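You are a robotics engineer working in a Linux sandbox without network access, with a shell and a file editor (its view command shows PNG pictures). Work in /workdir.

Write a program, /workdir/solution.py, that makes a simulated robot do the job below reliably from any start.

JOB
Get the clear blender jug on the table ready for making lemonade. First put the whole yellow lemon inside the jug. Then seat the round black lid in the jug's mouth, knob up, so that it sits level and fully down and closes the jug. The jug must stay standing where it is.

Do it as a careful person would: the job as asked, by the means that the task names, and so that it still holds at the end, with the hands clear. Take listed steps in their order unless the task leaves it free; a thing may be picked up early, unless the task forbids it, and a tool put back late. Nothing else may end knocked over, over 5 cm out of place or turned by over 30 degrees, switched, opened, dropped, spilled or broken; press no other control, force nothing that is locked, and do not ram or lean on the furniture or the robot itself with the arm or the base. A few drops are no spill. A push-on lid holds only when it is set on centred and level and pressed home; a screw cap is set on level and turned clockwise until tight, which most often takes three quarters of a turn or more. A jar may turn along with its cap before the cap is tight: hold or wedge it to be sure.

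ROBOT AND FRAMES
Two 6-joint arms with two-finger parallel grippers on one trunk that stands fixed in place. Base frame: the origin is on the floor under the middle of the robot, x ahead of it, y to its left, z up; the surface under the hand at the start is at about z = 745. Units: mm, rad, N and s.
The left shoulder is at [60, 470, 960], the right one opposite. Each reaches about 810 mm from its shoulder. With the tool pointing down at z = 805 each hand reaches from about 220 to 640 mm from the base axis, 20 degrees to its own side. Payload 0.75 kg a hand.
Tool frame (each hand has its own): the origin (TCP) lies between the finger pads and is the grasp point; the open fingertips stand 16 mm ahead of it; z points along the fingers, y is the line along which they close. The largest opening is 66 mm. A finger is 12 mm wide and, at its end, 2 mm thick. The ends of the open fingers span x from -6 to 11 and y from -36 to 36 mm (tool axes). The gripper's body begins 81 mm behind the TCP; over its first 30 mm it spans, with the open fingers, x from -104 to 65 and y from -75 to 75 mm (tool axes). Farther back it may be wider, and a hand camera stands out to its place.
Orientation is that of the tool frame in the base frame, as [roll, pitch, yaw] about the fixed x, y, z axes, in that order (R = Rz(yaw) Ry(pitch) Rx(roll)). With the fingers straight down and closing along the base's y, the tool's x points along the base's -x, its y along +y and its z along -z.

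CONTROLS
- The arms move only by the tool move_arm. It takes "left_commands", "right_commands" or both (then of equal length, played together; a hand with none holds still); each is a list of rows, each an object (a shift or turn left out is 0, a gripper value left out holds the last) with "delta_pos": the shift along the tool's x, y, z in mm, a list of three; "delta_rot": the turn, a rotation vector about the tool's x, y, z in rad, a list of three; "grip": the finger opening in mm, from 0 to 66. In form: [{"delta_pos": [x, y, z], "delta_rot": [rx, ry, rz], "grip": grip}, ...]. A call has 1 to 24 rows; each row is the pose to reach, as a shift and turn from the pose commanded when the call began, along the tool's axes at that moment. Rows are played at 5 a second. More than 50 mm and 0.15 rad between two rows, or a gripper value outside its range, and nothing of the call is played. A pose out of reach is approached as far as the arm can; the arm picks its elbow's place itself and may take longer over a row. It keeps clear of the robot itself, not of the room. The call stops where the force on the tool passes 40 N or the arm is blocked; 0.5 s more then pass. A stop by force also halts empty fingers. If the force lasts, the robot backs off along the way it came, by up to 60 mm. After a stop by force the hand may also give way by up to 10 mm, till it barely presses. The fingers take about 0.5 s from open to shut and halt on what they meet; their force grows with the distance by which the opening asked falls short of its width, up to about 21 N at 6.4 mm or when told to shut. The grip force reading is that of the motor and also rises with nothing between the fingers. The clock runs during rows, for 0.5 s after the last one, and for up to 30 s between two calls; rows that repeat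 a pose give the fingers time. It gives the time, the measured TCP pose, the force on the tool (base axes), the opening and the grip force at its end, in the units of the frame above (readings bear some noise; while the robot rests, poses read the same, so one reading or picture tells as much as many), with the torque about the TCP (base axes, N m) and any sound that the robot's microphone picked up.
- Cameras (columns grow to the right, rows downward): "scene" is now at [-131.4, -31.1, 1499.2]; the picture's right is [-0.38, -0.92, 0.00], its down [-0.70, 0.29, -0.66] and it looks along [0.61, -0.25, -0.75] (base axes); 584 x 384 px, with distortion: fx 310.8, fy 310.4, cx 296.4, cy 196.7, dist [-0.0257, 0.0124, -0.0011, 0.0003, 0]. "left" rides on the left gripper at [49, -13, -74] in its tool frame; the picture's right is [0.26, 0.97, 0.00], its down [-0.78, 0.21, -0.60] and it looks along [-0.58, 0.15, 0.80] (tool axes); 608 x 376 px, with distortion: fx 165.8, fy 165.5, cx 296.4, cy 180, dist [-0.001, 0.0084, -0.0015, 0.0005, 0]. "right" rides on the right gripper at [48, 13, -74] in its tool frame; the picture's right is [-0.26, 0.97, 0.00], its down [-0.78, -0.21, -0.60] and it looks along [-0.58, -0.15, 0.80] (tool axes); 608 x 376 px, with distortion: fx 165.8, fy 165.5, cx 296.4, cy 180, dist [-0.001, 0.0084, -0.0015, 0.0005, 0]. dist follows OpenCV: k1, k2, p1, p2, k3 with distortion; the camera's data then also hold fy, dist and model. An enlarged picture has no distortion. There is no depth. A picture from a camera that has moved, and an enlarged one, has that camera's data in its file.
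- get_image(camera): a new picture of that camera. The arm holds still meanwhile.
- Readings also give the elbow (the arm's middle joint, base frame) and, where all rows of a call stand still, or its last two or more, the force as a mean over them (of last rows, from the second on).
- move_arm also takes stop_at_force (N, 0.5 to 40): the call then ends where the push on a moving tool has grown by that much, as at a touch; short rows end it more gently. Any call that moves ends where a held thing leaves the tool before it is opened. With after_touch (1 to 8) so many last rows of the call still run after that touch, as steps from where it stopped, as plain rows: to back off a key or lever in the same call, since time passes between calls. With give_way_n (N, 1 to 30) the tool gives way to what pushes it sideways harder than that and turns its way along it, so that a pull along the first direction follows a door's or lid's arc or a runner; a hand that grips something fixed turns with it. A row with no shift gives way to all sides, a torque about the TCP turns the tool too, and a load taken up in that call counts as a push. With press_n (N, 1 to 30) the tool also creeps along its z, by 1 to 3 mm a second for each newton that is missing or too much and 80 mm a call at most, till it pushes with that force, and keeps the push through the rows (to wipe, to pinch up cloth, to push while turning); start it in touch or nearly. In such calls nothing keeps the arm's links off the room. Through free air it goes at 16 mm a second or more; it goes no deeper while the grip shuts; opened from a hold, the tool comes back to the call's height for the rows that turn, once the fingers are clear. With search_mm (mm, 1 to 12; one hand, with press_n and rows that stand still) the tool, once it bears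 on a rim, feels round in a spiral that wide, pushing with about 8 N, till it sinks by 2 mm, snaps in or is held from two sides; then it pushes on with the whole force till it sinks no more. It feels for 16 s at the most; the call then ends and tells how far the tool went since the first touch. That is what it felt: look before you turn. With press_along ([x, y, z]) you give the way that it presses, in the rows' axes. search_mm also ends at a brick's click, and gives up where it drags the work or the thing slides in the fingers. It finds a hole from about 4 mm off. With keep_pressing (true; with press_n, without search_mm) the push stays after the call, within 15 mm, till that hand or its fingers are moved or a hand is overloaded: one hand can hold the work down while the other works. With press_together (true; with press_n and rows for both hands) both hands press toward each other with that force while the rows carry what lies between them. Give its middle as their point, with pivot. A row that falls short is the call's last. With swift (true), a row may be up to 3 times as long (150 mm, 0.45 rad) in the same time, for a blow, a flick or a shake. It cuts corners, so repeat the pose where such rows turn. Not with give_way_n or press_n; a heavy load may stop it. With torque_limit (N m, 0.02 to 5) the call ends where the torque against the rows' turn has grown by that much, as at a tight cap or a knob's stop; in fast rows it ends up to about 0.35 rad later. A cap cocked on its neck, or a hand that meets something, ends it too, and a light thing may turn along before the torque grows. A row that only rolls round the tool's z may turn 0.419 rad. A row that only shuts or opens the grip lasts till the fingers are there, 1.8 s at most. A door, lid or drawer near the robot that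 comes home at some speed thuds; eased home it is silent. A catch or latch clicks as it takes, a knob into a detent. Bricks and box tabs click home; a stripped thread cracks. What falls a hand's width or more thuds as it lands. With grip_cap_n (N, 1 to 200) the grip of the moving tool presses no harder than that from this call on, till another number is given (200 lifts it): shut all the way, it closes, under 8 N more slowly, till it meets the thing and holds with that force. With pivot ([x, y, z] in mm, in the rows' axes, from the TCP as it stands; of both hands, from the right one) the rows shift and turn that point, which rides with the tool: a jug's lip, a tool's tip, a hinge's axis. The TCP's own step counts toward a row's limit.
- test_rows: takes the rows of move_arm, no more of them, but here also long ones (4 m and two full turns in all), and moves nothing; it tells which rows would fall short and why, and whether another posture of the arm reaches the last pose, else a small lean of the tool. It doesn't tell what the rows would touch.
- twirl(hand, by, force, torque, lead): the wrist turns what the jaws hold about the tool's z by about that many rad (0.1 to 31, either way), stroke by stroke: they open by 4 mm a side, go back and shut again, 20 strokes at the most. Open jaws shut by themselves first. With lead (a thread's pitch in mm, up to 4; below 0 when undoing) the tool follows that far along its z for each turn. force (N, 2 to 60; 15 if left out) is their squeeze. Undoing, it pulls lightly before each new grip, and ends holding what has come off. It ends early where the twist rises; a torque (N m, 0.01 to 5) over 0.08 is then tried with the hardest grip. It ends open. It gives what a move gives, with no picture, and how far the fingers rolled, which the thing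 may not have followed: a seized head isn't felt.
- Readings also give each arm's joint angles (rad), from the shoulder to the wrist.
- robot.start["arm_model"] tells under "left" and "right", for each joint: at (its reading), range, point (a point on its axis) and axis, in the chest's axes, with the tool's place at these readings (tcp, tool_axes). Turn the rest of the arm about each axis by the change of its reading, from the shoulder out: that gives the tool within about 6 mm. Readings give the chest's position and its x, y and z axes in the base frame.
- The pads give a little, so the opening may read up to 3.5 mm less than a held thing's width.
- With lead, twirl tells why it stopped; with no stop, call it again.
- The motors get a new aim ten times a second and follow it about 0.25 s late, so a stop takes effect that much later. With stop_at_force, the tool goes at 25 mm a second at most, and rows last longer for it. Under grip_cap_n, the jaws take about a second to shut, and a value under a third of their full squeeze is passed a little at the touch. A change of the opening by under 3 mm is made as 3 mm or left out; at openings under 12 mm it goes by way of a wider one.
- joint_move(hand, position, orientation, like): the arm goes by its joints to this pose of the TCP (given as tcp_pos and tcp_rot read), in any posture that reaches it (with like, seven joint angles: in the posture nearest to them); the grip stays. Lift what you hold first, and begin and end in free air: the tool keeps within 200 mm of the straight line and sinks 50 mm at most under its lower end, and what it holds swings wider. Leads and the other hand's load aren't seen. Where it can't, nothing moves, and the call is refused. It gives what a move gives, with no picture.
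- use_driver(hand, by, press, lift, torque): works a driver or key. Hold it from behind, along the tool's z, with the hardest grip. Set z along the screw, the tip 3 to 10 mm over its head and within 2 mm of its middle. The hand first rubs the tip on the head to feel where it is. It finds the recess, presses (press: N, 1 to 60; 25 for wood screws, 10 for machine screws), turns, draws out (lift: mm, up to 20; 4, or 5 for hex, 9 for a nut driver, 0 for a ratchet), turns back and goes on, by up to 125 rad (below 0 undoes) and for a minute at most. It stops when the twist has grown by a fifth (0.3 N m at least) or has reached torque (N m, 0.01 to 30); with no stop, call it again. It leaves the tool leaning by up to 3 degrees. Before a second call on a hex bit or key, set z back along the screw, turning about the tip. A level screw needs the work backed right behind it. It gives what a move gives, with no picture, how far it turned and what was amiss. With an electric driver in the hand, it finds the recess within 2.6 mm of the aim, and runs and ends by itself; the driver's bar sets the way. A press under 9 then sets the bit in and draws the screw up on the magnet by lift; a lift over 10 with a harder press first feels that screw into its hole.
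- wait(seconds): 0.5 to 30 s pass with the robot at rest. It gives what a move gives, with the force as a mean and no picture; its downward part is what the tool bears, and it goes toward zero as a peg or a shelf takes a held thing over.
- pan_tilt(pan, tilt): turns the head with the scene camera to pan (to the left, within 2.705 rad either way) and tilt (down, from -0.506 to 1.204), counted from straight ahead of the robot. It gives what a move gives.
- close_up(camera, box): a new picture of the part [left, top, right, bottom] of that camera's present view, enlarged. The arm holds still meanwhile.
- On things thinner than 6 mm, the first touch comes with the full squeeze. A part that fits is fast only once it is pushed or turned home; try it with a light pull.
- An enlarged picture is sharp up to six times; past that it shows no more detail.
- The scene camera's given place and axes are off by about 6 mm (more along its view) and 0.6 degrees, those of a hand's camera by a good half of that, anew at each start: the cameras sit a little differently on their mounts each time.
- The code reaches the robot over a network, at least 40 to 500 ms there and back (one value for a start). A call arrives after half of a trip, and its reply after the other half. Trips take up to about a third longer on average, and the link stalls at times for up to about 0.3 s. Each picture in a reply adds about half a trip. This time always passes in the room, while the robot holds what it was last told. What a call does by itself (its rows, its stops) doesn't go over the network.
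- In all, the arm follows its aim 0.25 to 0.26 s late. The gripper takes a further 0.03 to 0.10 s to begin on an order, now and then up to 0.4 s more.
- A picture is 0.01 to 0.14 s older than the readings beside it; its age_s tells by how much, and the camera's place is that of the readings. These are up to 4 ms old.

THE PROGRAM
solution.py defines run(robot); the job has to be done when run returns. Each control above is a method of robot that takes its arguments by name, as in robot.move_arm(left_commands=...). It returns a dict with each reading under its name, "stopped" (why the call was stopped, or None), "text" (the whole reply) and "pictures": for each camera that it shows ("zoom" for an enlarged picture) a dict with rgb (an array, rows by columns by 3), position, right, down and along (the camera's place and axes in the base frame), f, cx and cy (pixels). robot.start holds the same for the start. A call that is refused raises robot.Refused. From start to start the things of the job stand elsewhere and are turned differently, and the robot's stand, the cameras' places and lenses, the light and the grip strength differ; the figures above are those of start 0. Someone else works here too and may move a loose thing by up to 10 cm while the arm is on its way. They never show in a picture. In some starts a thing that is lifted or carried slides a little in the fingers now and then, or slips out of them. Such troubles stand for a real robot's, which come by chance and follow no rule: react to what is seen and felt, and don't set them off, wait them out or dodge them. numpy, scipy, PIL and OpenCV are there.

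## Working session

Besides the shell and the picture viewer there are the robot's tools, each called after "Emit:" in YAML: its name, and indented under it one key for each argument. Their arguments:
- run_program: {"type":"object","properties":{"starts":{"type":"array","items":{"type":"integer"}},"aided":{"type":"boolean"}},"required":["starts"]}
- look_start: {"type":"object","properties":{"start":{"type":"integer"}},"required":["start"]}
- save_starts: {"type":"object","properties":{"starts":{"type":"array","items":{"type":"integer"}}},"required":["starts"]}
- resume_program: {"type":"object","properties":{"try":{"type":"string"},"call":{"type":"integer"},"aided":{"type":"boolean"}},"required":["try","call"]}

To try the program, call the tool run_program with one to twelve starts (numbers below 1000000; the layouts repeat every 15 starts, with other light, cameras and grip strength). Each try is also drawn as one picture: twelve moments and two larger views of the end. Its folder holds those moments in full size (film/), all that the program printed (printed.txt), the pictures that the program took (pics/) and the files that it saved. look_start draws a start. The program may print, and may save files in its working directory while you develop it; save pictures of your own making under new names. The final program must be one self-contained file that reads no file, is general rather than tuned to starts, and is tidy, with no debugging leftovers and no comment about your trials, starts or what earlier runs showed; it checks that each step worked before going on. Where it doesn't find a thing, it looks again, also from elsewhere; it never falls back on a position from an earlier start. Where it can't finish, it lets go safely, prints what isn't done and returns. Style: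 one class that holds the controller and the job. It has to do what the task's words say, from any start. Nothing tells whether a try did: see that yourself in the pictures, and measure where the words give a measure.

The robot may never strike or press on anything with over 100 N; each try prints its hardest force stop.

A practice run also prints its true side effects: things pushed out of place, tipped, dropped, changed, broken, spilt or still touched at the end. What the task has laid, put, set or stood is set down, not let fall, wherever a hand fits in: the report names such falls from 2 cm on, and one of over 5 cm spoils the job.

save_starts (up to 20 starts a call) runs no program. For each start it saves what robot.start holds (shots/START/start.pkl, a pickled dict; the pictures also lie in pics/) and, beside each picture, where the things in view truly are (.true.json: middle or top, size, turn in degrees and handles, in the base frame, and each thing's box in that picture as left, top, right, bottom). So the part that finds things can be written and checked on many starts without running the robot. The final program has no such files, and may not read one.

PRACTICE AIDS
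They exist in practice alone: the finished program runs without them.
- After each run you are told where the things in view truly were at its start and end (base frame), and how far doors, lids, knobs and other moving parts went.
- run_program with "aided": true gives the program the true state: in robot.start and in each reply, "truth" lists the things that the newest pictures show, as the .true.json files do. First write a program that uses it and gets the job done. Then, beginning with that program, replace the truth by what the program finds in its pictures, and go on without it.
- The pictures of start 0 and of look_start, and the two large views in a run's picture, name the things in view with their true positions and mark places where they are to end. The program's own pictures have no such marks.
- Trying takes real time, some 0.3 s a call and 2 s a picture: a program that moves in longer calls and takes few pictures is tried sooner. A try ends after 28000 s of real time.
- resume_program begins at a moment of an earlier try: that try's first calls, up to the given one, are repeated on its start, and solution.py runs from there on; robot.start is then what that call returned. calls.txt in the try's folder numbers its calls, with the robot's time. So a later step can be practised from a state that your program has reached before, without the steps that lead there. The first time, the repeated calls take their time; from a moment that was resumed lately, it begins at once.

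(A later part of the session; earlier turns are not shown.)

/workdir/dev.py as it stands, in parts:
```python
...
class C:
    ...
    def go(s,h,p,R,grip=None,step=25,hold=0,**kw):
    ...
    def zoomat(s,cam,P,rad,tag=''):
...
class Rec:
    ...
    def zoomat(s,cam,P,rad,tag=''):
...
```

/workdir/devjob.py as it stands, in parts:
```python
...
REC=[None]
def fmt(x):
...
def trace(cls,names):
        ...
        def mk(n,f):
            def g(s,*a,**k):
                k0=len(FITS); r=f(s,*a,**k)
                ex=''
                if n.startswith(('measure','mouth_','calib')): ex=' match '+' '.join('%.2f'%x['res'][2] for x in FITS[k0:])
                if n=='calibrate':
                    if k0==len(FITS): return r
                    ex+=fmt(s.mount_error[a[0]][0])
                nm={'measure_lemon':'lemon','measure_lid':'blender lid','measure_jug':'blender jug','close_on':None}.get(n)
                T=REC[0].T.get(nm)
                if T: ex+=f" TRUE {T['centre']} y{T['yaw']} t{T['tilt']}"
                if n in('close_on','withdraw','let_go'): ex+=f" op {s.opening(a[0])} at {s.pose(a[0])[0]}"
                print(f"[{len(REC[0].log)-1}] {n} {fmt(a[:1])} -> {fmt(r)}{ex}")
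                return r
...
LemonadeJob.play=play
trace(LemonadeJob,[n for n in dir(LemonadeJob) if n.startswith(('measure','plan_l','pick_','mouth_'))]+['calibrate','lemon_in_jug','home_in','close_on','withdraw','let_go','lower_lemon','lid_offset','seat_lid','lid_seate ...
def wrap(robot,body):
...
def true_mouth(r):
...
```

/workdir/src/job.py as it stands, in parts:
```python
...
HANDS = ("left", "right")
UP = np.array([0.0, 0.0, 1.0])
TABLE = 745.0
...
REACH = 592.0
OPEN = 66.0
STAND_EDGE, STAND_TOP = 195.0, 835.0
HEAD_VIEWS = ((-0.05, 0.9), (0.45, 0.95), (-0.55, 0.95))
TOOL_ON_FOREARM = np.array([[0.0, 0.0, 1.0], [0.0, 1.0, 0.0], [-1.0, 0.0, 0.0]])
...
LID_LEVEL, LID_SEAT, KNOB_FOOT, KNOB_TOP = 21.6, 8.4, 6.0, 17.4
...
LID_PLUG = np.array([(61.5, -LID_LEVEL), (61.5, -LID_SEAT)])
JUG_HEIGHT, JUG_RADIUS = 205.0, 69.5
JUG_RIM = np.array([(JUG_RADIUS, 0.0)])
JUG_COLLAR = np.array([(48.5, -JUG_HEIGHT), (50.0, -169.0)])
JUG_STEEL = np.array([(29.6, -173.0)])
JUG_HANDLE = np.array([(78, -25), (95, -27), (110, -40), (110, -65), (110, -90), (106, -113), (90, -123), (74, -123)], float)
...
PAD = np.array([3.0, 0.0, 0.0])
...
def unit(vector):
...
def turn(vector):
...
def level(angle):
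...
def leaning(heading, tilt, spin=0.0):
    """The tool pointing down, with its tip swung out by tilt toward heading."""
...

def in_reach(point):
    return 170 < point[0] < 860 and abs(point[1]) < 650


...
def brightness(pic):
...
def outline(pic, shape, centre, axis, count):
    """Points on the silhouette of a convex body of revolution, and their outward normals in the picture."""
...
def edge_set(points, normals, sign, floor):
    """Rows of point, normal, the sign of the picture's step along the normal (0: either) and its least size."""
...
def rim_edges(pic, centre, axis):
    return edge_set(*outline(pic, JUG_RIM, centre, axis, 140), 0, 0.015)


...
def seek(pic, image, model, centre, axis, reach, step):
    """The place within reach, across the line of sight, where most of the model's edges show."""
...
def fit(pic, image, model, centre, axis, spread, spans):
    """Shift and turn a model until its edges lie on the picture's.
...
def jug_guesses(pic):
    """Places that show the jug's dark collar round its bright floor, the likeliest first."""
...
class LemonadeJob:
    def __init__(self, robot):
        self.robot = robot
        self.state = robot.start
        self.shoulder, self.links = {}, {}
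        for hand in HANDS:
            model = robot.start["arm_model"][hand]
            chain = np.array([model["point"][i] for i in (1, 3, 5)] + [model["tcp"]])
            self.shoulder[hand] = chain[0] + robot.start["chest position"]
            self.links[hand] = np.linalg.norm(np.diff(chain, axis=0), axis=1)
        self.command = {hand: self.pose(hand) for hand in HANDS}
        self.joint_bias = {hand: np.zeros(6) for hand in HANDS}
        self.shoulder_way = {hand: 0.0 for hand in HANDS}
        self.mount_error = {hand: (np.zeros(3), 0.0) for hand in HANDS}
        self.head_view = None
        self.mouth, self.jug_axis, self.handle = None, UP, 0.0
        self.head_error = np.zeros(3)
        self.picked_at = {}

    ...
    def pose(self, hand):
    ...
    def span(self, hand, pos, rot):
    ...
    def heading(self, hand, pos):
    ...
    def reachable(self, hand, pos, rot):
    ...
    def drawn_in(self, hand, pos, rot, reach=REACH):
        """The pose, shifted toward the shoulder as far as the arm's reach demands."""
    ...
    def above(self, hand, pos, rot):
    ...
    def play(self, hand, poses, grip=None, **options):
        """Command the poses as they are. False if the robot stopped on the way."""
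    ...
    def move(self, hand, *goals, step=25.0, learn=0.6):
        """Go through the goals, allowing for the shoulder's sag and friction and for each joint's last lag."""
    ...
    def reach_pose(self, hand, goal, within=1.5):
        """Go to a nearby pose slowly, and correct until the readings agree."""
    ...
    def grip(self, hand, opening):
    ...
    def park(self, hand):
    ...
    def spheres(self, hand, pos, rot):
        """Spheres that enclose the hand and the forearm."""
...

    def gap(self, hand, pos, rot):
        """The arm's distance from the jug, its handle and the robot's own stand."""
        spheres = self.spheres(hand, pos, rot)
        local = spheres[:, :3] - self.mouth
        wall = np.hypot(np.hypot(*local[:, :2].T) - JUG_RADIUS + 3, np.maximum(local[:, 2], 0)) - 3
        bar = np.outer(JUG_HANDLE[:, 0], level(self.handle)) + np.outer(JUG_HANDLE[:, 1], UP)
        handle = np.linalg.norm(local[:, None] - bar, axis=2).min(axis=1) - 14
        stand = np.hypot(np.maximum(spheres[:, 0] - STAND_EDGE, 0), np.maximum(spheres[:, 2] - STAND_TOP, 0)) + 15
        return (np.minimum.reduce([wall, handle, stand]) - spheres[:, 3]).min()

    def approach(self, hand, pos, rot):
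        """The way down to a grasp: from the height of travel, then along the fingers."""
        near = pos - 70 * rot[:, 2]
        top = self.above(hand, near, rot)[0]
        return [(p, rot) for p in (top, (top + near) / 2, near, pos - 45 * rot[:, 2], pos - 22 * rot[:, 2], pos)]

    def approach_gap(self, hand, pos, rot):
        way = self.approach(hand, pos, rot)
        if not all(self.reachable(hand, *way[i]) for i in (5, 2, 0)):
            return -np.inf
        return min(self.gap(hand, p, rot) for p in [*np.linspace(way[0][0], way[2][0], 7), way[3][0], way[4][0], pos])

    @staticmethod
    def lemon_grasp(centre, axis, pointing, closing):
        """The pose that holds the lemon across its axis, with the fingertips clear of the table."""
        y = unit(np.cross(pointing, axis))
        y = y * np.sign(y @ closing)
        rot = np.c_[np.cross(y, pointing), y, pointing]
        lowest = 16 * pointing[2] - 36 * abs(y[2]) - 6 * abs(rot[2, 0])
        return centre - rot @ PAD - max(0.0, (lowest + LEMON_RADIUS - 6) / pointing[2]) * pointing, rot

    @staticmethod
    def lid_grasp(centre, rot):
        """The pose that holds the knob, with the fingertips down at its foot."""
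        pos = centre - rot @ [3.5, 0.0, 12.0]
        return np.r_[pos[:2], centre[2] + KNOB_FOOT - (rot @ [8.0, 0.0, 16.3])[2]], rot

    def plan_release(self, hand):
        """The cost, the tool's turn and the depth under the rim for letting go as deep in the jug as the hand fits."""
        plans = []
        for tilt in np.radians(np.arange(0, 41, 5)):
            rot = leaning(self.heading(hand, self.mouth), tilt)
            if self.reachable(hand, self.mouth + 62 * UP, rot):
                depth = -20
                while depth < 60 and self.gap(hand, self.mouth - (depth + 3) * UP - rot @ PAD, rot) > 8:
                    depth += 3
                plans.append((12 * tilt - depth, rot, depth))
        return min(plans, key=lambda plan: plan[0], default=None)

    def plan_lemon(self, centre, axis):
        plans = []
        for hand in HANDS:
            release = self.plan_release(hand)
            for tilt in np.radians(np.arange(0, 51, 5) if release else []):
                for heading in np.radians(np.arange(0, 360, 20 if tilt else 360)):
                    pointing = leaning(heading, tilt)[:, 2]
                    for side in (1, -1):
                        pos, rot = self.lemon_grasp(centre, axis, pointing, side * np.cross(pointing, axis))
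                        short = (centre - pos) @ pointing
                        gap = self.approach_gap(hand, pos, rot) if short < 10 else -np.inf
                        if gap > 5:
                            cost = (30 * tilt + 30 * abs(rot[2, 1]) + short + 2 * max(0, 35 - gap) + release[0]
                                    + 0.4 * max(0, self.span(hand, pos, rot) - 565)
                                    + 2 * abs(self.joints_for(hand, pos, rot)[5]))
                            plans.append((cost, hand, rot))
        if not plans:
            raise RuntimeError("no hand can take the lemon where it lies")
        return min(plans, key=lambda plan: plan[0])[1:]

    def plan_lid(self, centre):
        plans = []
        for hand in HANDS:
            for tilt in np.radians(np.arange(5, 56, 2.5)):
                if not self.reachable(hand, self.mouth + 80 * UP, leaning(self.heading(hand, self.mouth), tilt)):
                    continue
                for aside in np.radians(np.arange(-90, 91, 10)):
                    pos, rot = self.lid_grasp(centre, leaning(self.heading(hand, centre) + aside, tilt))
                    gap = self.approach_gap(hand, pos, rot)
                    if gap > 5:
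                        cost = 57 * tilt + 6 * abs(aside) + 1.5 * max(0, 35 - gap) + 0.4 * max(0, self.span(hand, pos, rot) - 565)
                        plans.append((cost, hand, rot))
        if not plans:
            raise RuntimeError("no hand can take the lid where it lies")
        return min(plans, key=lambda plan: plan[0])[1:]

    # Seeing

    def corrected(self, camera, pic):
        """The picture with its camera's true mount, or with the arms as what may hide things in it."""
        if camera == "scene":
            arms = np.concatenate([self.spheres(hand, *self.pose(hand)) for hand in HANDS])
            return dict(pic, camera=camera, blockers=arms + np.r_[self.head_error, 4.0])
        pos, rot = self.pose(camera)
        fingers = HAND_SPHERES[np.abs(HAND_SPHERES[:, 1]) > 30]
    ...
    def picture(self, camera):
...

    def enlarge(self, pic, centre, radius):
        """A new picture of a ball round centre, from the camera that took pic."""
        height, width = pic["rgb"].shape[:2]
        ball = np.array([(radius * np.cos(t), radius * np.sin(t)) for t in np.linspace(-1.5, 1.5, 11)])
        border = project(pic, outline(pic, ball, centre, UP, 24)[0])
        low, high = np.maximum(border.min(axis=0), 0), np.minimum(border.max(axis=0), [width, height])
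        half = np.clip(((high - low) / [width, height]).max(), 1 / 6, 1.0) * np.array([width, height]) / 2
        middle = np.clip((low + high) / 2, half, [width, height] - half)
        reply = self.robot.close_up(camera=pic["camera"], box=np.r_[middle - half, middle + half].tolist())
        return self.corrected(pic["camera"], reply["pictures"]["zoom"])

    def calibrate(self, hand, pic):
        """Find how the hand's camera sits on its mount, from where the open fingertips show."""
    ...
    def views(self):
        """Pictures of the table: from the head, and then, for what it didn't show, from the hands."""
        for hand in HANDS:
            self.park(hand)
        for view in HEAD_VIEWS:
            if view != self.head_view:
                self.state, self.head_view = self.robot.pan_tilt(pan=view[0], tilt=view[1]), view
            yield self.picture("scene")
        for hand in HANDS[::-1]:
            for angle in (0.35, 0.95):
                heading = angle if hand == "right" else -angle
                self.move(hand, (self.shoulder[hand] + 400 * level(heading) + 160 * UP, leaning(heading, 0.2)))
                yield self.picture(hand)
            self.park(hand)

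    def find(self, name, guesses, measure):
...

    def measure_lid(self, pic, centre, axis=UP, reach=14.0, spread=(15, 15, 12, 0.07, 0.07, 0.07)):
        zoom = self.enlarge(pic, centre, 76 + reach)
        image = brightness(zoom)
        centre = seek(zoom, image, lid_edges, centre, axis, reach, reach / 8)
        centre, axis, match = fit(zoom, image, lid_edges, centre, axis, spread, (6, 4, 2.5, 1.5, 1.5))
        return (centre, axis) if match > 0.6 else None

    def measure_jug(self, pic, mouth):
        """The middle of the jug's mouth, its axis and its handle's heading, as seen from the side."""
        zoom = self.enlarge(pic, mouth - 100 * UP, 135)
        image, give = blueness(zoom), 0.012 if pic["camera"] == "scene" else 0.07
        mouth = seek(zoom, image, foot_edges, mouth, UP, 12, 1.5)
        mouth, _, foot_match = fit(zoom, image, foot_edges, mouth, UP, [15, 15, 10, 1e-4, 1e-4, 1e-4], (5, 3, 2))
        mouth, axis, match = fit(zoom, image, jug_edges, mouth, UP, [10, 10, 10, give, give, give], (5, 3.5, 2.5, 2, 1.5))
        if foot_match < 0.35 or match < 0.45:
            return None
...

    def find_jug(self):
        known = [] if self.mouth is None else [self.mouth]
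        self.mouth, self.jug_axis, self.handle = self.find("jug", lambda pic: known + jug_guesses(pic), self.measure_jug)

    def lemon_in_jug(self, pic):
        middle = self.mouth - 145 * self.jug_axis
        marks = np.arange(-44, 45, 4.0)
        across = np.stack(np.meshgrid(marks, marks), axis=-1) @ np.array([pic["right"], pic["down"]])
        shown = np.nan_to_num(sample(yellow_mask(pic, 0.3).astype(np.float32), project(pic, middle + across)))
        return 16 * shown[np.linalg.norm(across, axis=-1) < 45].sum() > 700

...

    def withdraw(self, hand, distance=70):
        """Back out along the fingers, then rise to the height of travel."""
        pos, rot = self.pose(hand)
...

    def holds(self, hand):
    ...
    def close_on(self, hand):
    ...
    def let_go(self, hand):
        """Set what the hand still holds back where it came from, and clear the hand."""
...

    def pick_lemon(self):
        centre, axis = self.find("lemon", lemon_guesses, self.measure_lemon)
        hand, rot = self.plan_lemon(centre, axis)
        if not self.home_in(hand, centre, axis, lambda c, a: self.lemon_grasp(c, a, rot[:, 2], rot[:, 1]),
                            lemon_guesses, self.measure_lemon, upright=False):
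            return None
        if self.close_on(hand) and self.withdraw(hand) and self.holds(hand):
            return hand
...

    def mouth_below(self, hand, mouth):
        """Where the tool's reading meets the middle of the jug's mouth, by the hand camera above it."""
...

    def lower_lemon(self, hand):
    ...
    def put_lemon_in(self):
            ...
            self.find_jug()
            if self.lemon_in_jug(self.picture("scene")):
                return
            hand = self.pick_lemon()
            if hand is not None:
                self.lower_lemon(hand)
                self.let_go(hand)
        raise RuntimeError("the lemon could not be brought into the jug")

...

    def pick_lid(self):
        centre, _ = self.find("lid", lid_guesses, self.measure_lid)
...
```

View /workdir/v/a.png

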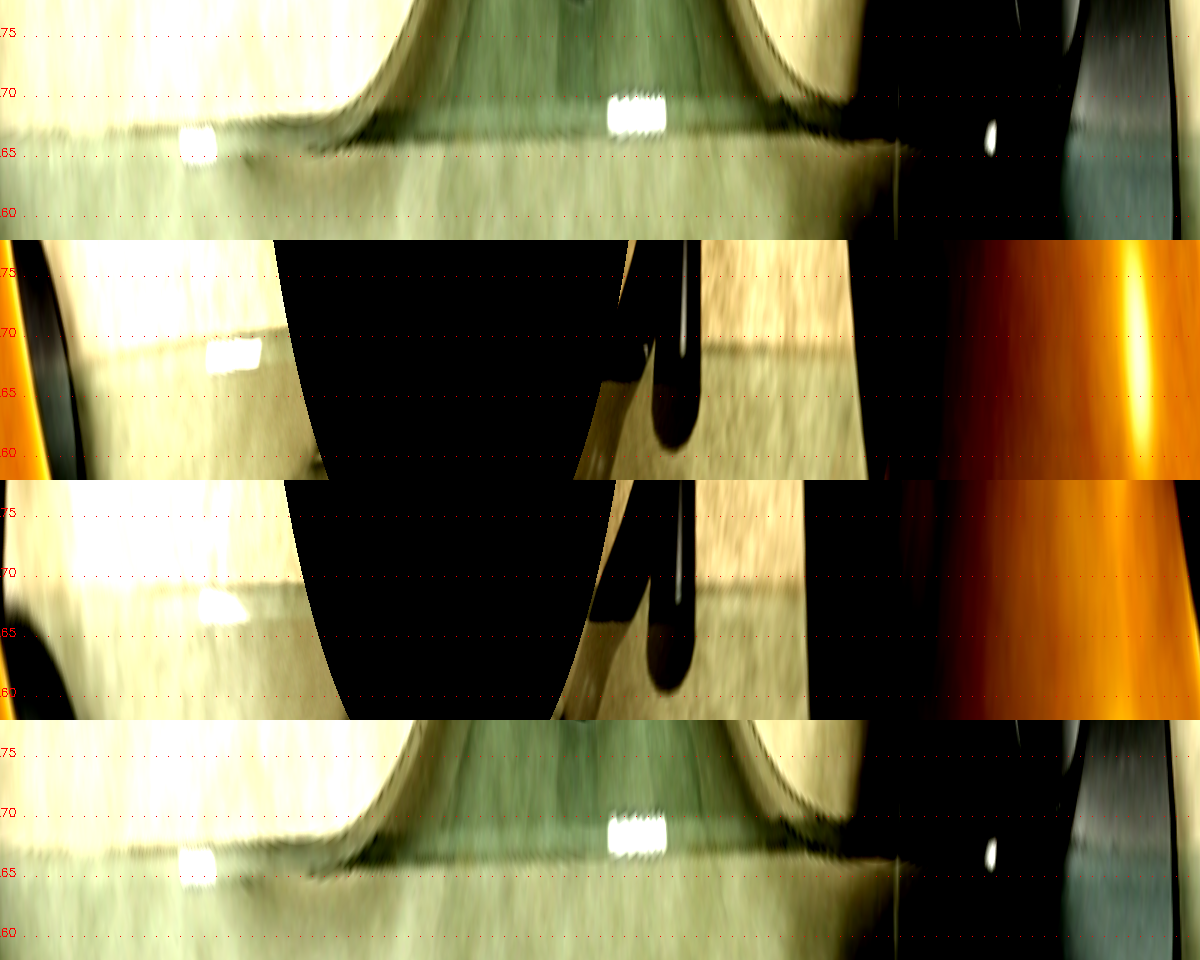

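```bash
cd /workdir; cp src/job.py src/job_v1.py; python - <<'E'
s=open('src/job.py').read()
def rep(a,b,n=1):
    global s
    assert s.count(a)==n,(a,s.count(a))
    s=s.replace(a,b)
rep('''JUG_HEIGHT, JUG_RADIUS = 205.0, 69.5
JUG_RIM = np.array([(JUG_RADIUS, 0.0)])
''','''JUG_HEIGHT, JUG_RADIUS, JUG_BORE = 205.0, 68.2, 65.3
''')
rep('''    return edge_set(*outline(pic, JUG_RIM, centre, axis, 140), 0, 0.015)
''','''    """Where the glass wall faces the camera the rim's inner edge shows, elsewhere its outer one."""
    sets = []
    for radius, least, most in ((JUG_RADIUS, -1.0, 0.03), (JUG_BORE, 0.15, 1.0)):
        points, normals = outline(pic, [(radius, 0.0)], centre, axis, 140)
        facing = (unit(points - centre) * unit(pic["position"] - points)).sum(axis=1)
        sets.append(edge_set(points, normals, 0, 0.015)[(least < facing) & (facing < most)])
    return np.concatenate(sets)
''')
rep('''def in_reach(point):''','''def angle_between(first, second):
    return np.arccos(np.clip(first @ second, -1.0, 1.0))


def in_reach(point):''')
# planning
a=s.index('    def gap(self'); b=s.index('    def approach(self')
s=s[:a]+'''    def gap(self, spheres):
        """The spheres' distance from the jug, its handle and the robot's own stand."""
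        local = spheres[:, :3] - self.mouth
        wall = np.hypot(np.hypot(*local[:, :2].T) - JUG_RADIUS + 2, np.maximum(local[:, 2], 0)) - 3
        bar = np.outer(JUG_HANDLE[:, 0], level(self.handle)) + np.outer(JUG_HANDLE[:, 1], UP)
        handle = np.linalg.norm(local[:, None] - bar, axis=2).min(axis=1) - 14
        stand = np.hypot(np.maximum(spheres[:, 0] - STAND_EDGE, 0), np.maximum(spheres[:, 2] - STAND_TOP, 0)) + 15
        return (np.minimum.reduce([wall, handle, stand]) - spheres[:, 3]).min()

'''+s[b:]
rep('''        return min(self.gap(hand, p, rot) for p in [*np.linspace(way[0][0], way[2][0], 7), way[3][0], way[4][0], pos])
''','''        places = [*np.linspace(way[0][0], way[2][0], 7), way[3][0], way[4][0], pos]
        return self.gap(np.concatenate([self.spheres(hand, place, rot) for place in places]))

    def lifting_gap(self, hand, pos, rot, centre):
        """How near the lid at centre comes to the jug when it is taken up with this grasp."""
        way = self.approach(hand, pos, rot)
        edge = centre + np.array([60 * level(angle) - 9 * UP for angle in np.linspace(0, 2 * np.pi, 24)])
        swept = np.concatenate([edge + place - pos for place in np.linspace(way[0][0], way[2][0], 12)])
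        return self.gap(np.c_[swept, np.full(len(swept), 14.0)])
''')
rep('self.gap(hand, self.mouth - (depth + 3) * UP - rot @ PAD, rot) > 8','self.gap(self.spheres(hand, self.mouth - (depth + 3) * UP - rot @ PAD, rot)) > 8')
a=s.index('    @staticmethod\n    def lid_grasp'); b=s.index('    def plan_release')
s=s[:a]+'''    @staticmethod
    def lid_grasp(centre, axis, rot):
        """The pose that holds the knob with the fingertips down at its foot; rot is the tool's turn for a level lid."""
        offset = np.r_[-(rot @ [3.5, 0.0, 12.0])[:2], KNOB_FOOT - (rot @ [8.0, 0.0, 16.3])[2]]
        slant = turn(np.cross(UP, axis))
        return centre + slant @ offset, slant @ rot

'''+s[b:]
a=s.index('    def plan_lid'); b=s.index('    # Seeing')
s=s[:a]+'''    def plan_lid(self, centre, axis):
        """The hand, and its turns for taking the lid and for seating it."""
        plans = []
        for hand in HANDS:
            for tilt in np.radians(np.arange(5, 56, 2.5)):
                over_jug = leaning(self.heading(hand, self.mouth), tilt)
                if not self.reachable(hand, self.mouth + 80 * UP, over_jug):
                    continue
                for aside in np.radians(np.arange(-90, 91, 10)):
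                    at_lid = leaning(self.heading(hand, centre) + aside, tilt)
                    pos, rot = self.lid_grasp(centre, axis, at_lid)
                    gap = self.approach_gap(hand, pos, rot)
                    if gap > 5:
                        cost = (57 * tilt + 6 * abs(aside) + 1.5 * max(0, 35 - gap)
                                + 1.5 * max(0, 30 - self.lifting_gap(hand, pos, rot, centre))
                                + 0.4 * max(0, self.span(hand, pos, rot) - 565))
                        plans.append((cost, hand, at_lid, over_jug))
        if not plans:
            raise RuntimeError("no hand can take the lid where it lies")
        return min(plans, key=lambda plan: plan[0])[1:]

'''+s[b:]
rep('''        for view in HEAD_VIEWS:
            if view != self.head_view:
                self.state, self.head_view = self.robot.pan_tilt(pan=view[0], tilt=view[1]), view
            yield self.picture("scene")
''','''        for view in HEAD_VIEWS:
            yield self.head_picture(view)
''')
rep('''    def enlarge(self''','''    def head_picture(self, view):
        if view != self.head_view:
            self.state, self.head_view = self.robot.pan_tilt(pan=view[0], tilt=view[1]), view
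        return self.picture("scene")

    def enlarge(self''')
a=s.index('    def measure_lid'); b=s.index('    def measure_jug')
s=s[:a]+'''    def measure_lid(self, pic, centre, axis=UP, reach=14.0):
        zoom = self.enlarge(pic, centre, 76 + reach)
        image, fits = brightness(zoom), []
        for way in [axis] + [unit(axis + 0.2 * level(angle)) for angle in np.arange(6) * np.pi / 3]:
            guess = seek(zoom, image, lid_edges, centre, way, reach, 1.75)
            fits.append(fit(zoom, image, lid_edges, guess, way, [15, 15, 12, 0.07, 0.07, 0.07], (6, 4, 2.5, 1.5, 1.5)))
            if fits[-1][2] > 0.8:
                break
        centre, axis, match = max(fits, key=lambda result: result[2])
        return (centre, axis) if match > 0.6 else None

'''+s[b:]
a=s.index('    def find_jug'); b=s.index('    def lemon_in_jug')
s=s[:a]+'''    def find_jug(self):
        """Find the jug, then measure it with the head turned toward it; that view serves for seating the lid."""
        known = [] if self.mouth is None else [self.mouth]
        found = self.find("jug", lambda pic: known + jug_guesses(pic), self.measure_jug)
        sight = found[0] - self.robot.start["pictures"]["scene"]["position"]
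        self.jug_view = (float(np.arctan2(sight[1], sight[0])), float(min(1.2, np.arccos(unit(sight)[2]) - np.pi / 2)))
        self.mouth, self.jug_axis, self.handle = self.measure_jug(self.head_picture(self.jug_view), found[0]) or found

'''+s[b:]
rep('''        self.head_view = None
''','''        self.head_view = self.jug_view = None
''')
rep('''    def lemon_in_jug(self, pic):
''','''    def lemon_in_jug(self):
        pic = self.head_picture(self.jug_view)
''')
rep('self.lemon_in_jug(self.picture("scene"))','self.lemon_in_jug()')
a=s.index('    @staticmethod\n    def triangulate'); b=s.index('    def withdraw')
s=s[:a]+'''    @staticmethod
    def triangulate(sightings, known_axis):
        """Where the tool's reading meets a thing, and the turn from the tool's read axes to its true ones.

        Each sighting is the tool's position, and the thing's middle and axis as the hand camera put them.
        """
        rows, values = [np.c_[np.zeros((3, 3)), np.eye(3) / 0.06]], [np.zeros(3)]
        for pos, centre, axis in sightings:
            error = 0.4 + 0.015 * np.linalg.norm(centre - pos)
            rows.append(np.c_[np.eye(3), np.cross(np.eye(3), centre - pos)] / error)
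            values.append(centre / error)
            if known_axis is not None:
                rows.append(np.c_[np.zeros((3, 3)), np.cross(np.eye(3), axis)] / 0.025)
                values.append((axis - known_axis) / 0.025)
        solution = np.linalg.lstsq(np.concatenate(rows), np.concatenate(values), rcond=None)[0]
        return solution[:3], turn(solution[3:])

    def home_in(self, hand, centre, axis, grasp, guesses, measure, axis_known):
        """Come down on a thing stage by stage, looking at each. False if it has gone or the way is blocked."""
        planned, sightings, skew = centre, [], np.eye(3)
        centre = centre - self.head_error
        self.grip(hand, OPEN)
        for stage, tolerance in ((0, 0), (1, 0), (2, 0), (3, 0), (4, 0), (5, 3), (5, 7)):
            pos, rot = self.approach(hand, *grasp(centre, axis))[stage]
            goal = self.drawn_in(hand, pos, skew.T @ rot, REACH + 8)
            if stage == 0:
                arrived = self.move(hand, self.above(hand, *self.pose(hand)), goal)
            else:
                arrived = self.move(hand, goal, step=18.0) if stage < 3 else self.reach_pose(hand, goal, 2.0)
            if not arrived:
                return False
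            pos = self.pose(hand)[0]
            pic = self.calibrate(hand, self.picture(hand))
            expected = pos + skew.T @ (centre - pos)
            near = [guess for guess in ([] if sightings else guesses(pic)) if np.linalg.norm(guess - expected) < 55]
            seen = measure(pic, (near + [expected])[0], skew.T @ axis)
            if seen is None and stage == 0:
                continue
            if seen is None or np.linalg.norm(seen[0] - expected) > (16 if sightings else 55):
                return False
            sightings.append((pos, *seen))
            centre, skew = self.triangulate(sightings, axis if axis_known else None)
            if not axis_known:
                axis = unit(skew @ seen[1] * [1, 1, 0])
            if np.linalg.norm(grasp(centre, axis)[0] - pos) < tolerance:
                if np.linalg.norm(planned - centre) < 30:
                    self.head_error = planned - centre
                return True
        return False

'''+s[b:]
a=s.index('    def pick_lemon'); b=s.index('    def mouth_below')
s=s[:a]+'''    def pick_lemon(self, hand, centre, axis, rot):
        return (self.home_in(hand, centre, axis, lambda c, a: self.lemon_grasp(c, a, rot[:, 2], rot[:, 1]),
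                             lemon_guesses, self.measure_lemon, axis_known=False)
                and self.close_on(hand) and self.withdraw(hand) and self.holds(hand))

'''+s[b:]
rep('''            hand = self.pick_lemon()
            if hand is not None:
                self.lower_lemon(hand)
                self.let_go(hand)
''','''            centre, axis = self.find("lemon", lemon_guesses, self.measure_lemon)
            hand, rot = self.plan_lemon(centre, axis)
            if self.pick_lemon(hand, centre, axis, rot):
                self.lower_lemon(hand)
            self.let_go(hand)
''')
a=s.index('    def pick_lid')
s=s[:a]+'''    def pick_lid(self, hand, centre, axis, rot):
        lift = 70 if centre[2] < TABLE + 100 else 0
        return (self.home_in(hand, centre, axis, lambda c, a: self.lid_grasp(c, a, rot),
                             lid_guesses, self.measure_lid, axis_known=True)
                and self.close_on(hand) and self.withdraw(hand, lift) and self.holds(hand))

    def seat(self):
        return self.mouth + LID_SEAT * self.jug_axis

    def is_seated(self, centre, axis):
        off = centre - self.seat()
        return angle_between(axis, self.jug_axis) < 0.04 and np.hypot(*off[:2]) < 7 and off[2] < 5

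    def held_lid(self, hand, hold, reach):
        """The lid's middle and axis by the head camera; hold tells both in the tool frame, as they were last."""
        pos, rot = self.pose(hand)
        if not self.holds(hand):
            return None
        return self.measure_lid(self.head_picture(self.jug_view), pos + rot @ hold[0] + self.head_error, rot @ hold[1], reach)

    def centre_lid(self, hand, hold, target):
        """Bring the lid level to the target, by the head camera. Gives the hold as it now is, or None."""
        for look in range(6):
            seen = self.held_lid(hand, hold, 10.0 if look else 28.0)
            if seen is None:
                return None
            pos, rot = self.pose(hand)
            self.head_error = seen[0] - pos - rot @ hold[0]
            hold = hold[0], rot.T @ seen[1]
            off, slant = seen[0] - target, angle_between(seen[1], self.jug_axis)
            if np.hypot(*off[:2]) < 1.2 and abs(off[2]) < 4 and slant < 0.03:
                break
            if slant > 0.02:
                rot = turn(np.cross(seen[1], self.jug_axis)) @ rot
            extra = 12 * UP if np.hypot(*off[:2]) > 4 or slant > 0.05 else 0
            if not self.reach_pose(hand, (target + extra - self.head_error - rot @ hold[0], rot), 1.0):
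                return None
        return hold

    def sink(self, hand, start, depths):
        """Lower the tool straight down from the pose start, to one depth after the other."""
        return all(self.move(hand, (start[0] - depth * UP, start[1]), step=4.0) for depth in depths)

    def seat_lid(self, hand, rot):
        """Carry the lid over the jug, lower it in and press it down. A lid that catches on the rim slants
        away from that side, which tells how to correct the next go."""
        offset = self.lid_grasp(np.zeros(3), UP, rot)[0]
        hold, aim = (-rot.T @ offset, rot.T @ UP), self.seat() + HOVER * UP
        if not self.move(hand, self.above(hand, aim - self.head_error + offset, rot)):
            return False
        for _ in range(5):
            hold = self.centre_lid(hand, hold, aim)
            if hold is None:
                return False
            start = aim - self.head_error - self.pose(hand)[1] @ hold[0], self.pose(hand)[1]
            self.sink(hand, start, (4, 8, 13, HOVER - 2, HOVER + 3))
            seen = self.held_lid(hand, hold, 12.0)
            if seen is None:
                return False
            if angle_between(seen[1], self.jug_axis) < 0.04:
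                self.sink(hand, start, (HOVER + 10,))
                seen = self.held_lid(hand, hold, 12.0)
                if seen is not None and self.is_seated(*seen):
                    self.play(hand, [self.pose(hand)] * 2)
                    self.grip(hand, OPEN)
                    return self.withdraw(hand, 25)
            if seen is not None:
                aim = aim + 3.0 * unit((seen[1] - self.jug_axis) * [1, 1, 0])
            self.sink(hand, start, (-8,))
        return False

    def close_jug(self):
        for _ in range(7):
            for hand in HANDS:
                self.park(hand)
            lid = self.measure_lid(self.head_picture(self.jug_view), self.seat(), self.jug_axis, 35.0)
            if lid is not None and self.is_seated(*lid):
                return
            if lid is None:
                self.put_lemon_in()
                lid = self.find("lid", lid_guesses, self.measure_lid)
            centre, axis = lid[0], lid[1] if angle_between(lid[1], UP) > 0.07 else UP
            hand, at_lid, over_jug = self.plan_lid(centre, axis)
            if self.pick_lid(hand, centre, axis, at_lid):
                self.seat_lid(hand, over_jug)
            self.let_go(hand)
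        raise RuntimeError("the lid could not be seated")

    def run(self):
        steps = [("put the lemon into the jug", self.put_lemon_in), ("seat the lid", self.close_jug)]
        try:
            while steps:
                steps[0][1]()
                steps.pop(0)
            print("Done: the lemon is in the jug and the lid is seated.")
        except (RuntimeError, self.robot.Refused) as trouble:
            print(f"Not done: {' and '.join(name for name, _ in steps)} ({trouble}).")
            for hand in HANDS:
                self.let_go(hand)


def run(robot):
    LemonadeJob(robot).run()
'''
rep('''OPEN = 66.0
''','''OPEN = 66.0
HOVER = 21.0
''')
open('src/job.py','w').write(s)
d=open('devjob.py').read()
d=d.replace("'lid_offset','seat_lid','lid_seated','press_lid'","'seat_lid','is_seated','centre_lid','sink'")
d=d.replace("""                if n in('close_on'""","""                if n in('sink','centre_lid','seat_lid','is_seated') and 'blender lid' in REC[0].T:
                    if n=='sink': REC[0].get_image(camera='scene')
                    t=REC[0].T['blender lid']; j=REC[0].T['blender jug']
                    ex+=f" REL {np.array(t['centre'])-true_mouth(REC[0])} tilt {t['tilt']} jug {true_mouth(REC[0])[:2]} t{j['tilt']}"
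                    if n=='is_seated': ex+=f" seen {a[0]-s.seat()} {fmt(a[1]-s.jug_axis)}"
                    else: ex+=f" tcp {s.pose(a[0])[0]} F {s.state[a[0]+'_contact_force']}"
                    if n=='sink': ex+=f" err {s.pose(a[0])[0]-a[1][0]+a[2][-1]*UP}"
                if n in('close_on'""")
open('devjob.py','w').write(d)
E
cat > solution.py <<'E'
import sys; sys.path[:0]=['/workdir']
from devjob import *
def run(robot): wrap(robot,body)
def body(c,r):
    c.put_lemon_in()
    r.zoomat('scene',c.mouth,85,'rim')
    c.close_jug()
    r.tag='end'; r.get_image(camera='scene')
E
python -c "
import sys; sys.path[:0]=['.']
import solution"
```

```text
(no output)
```

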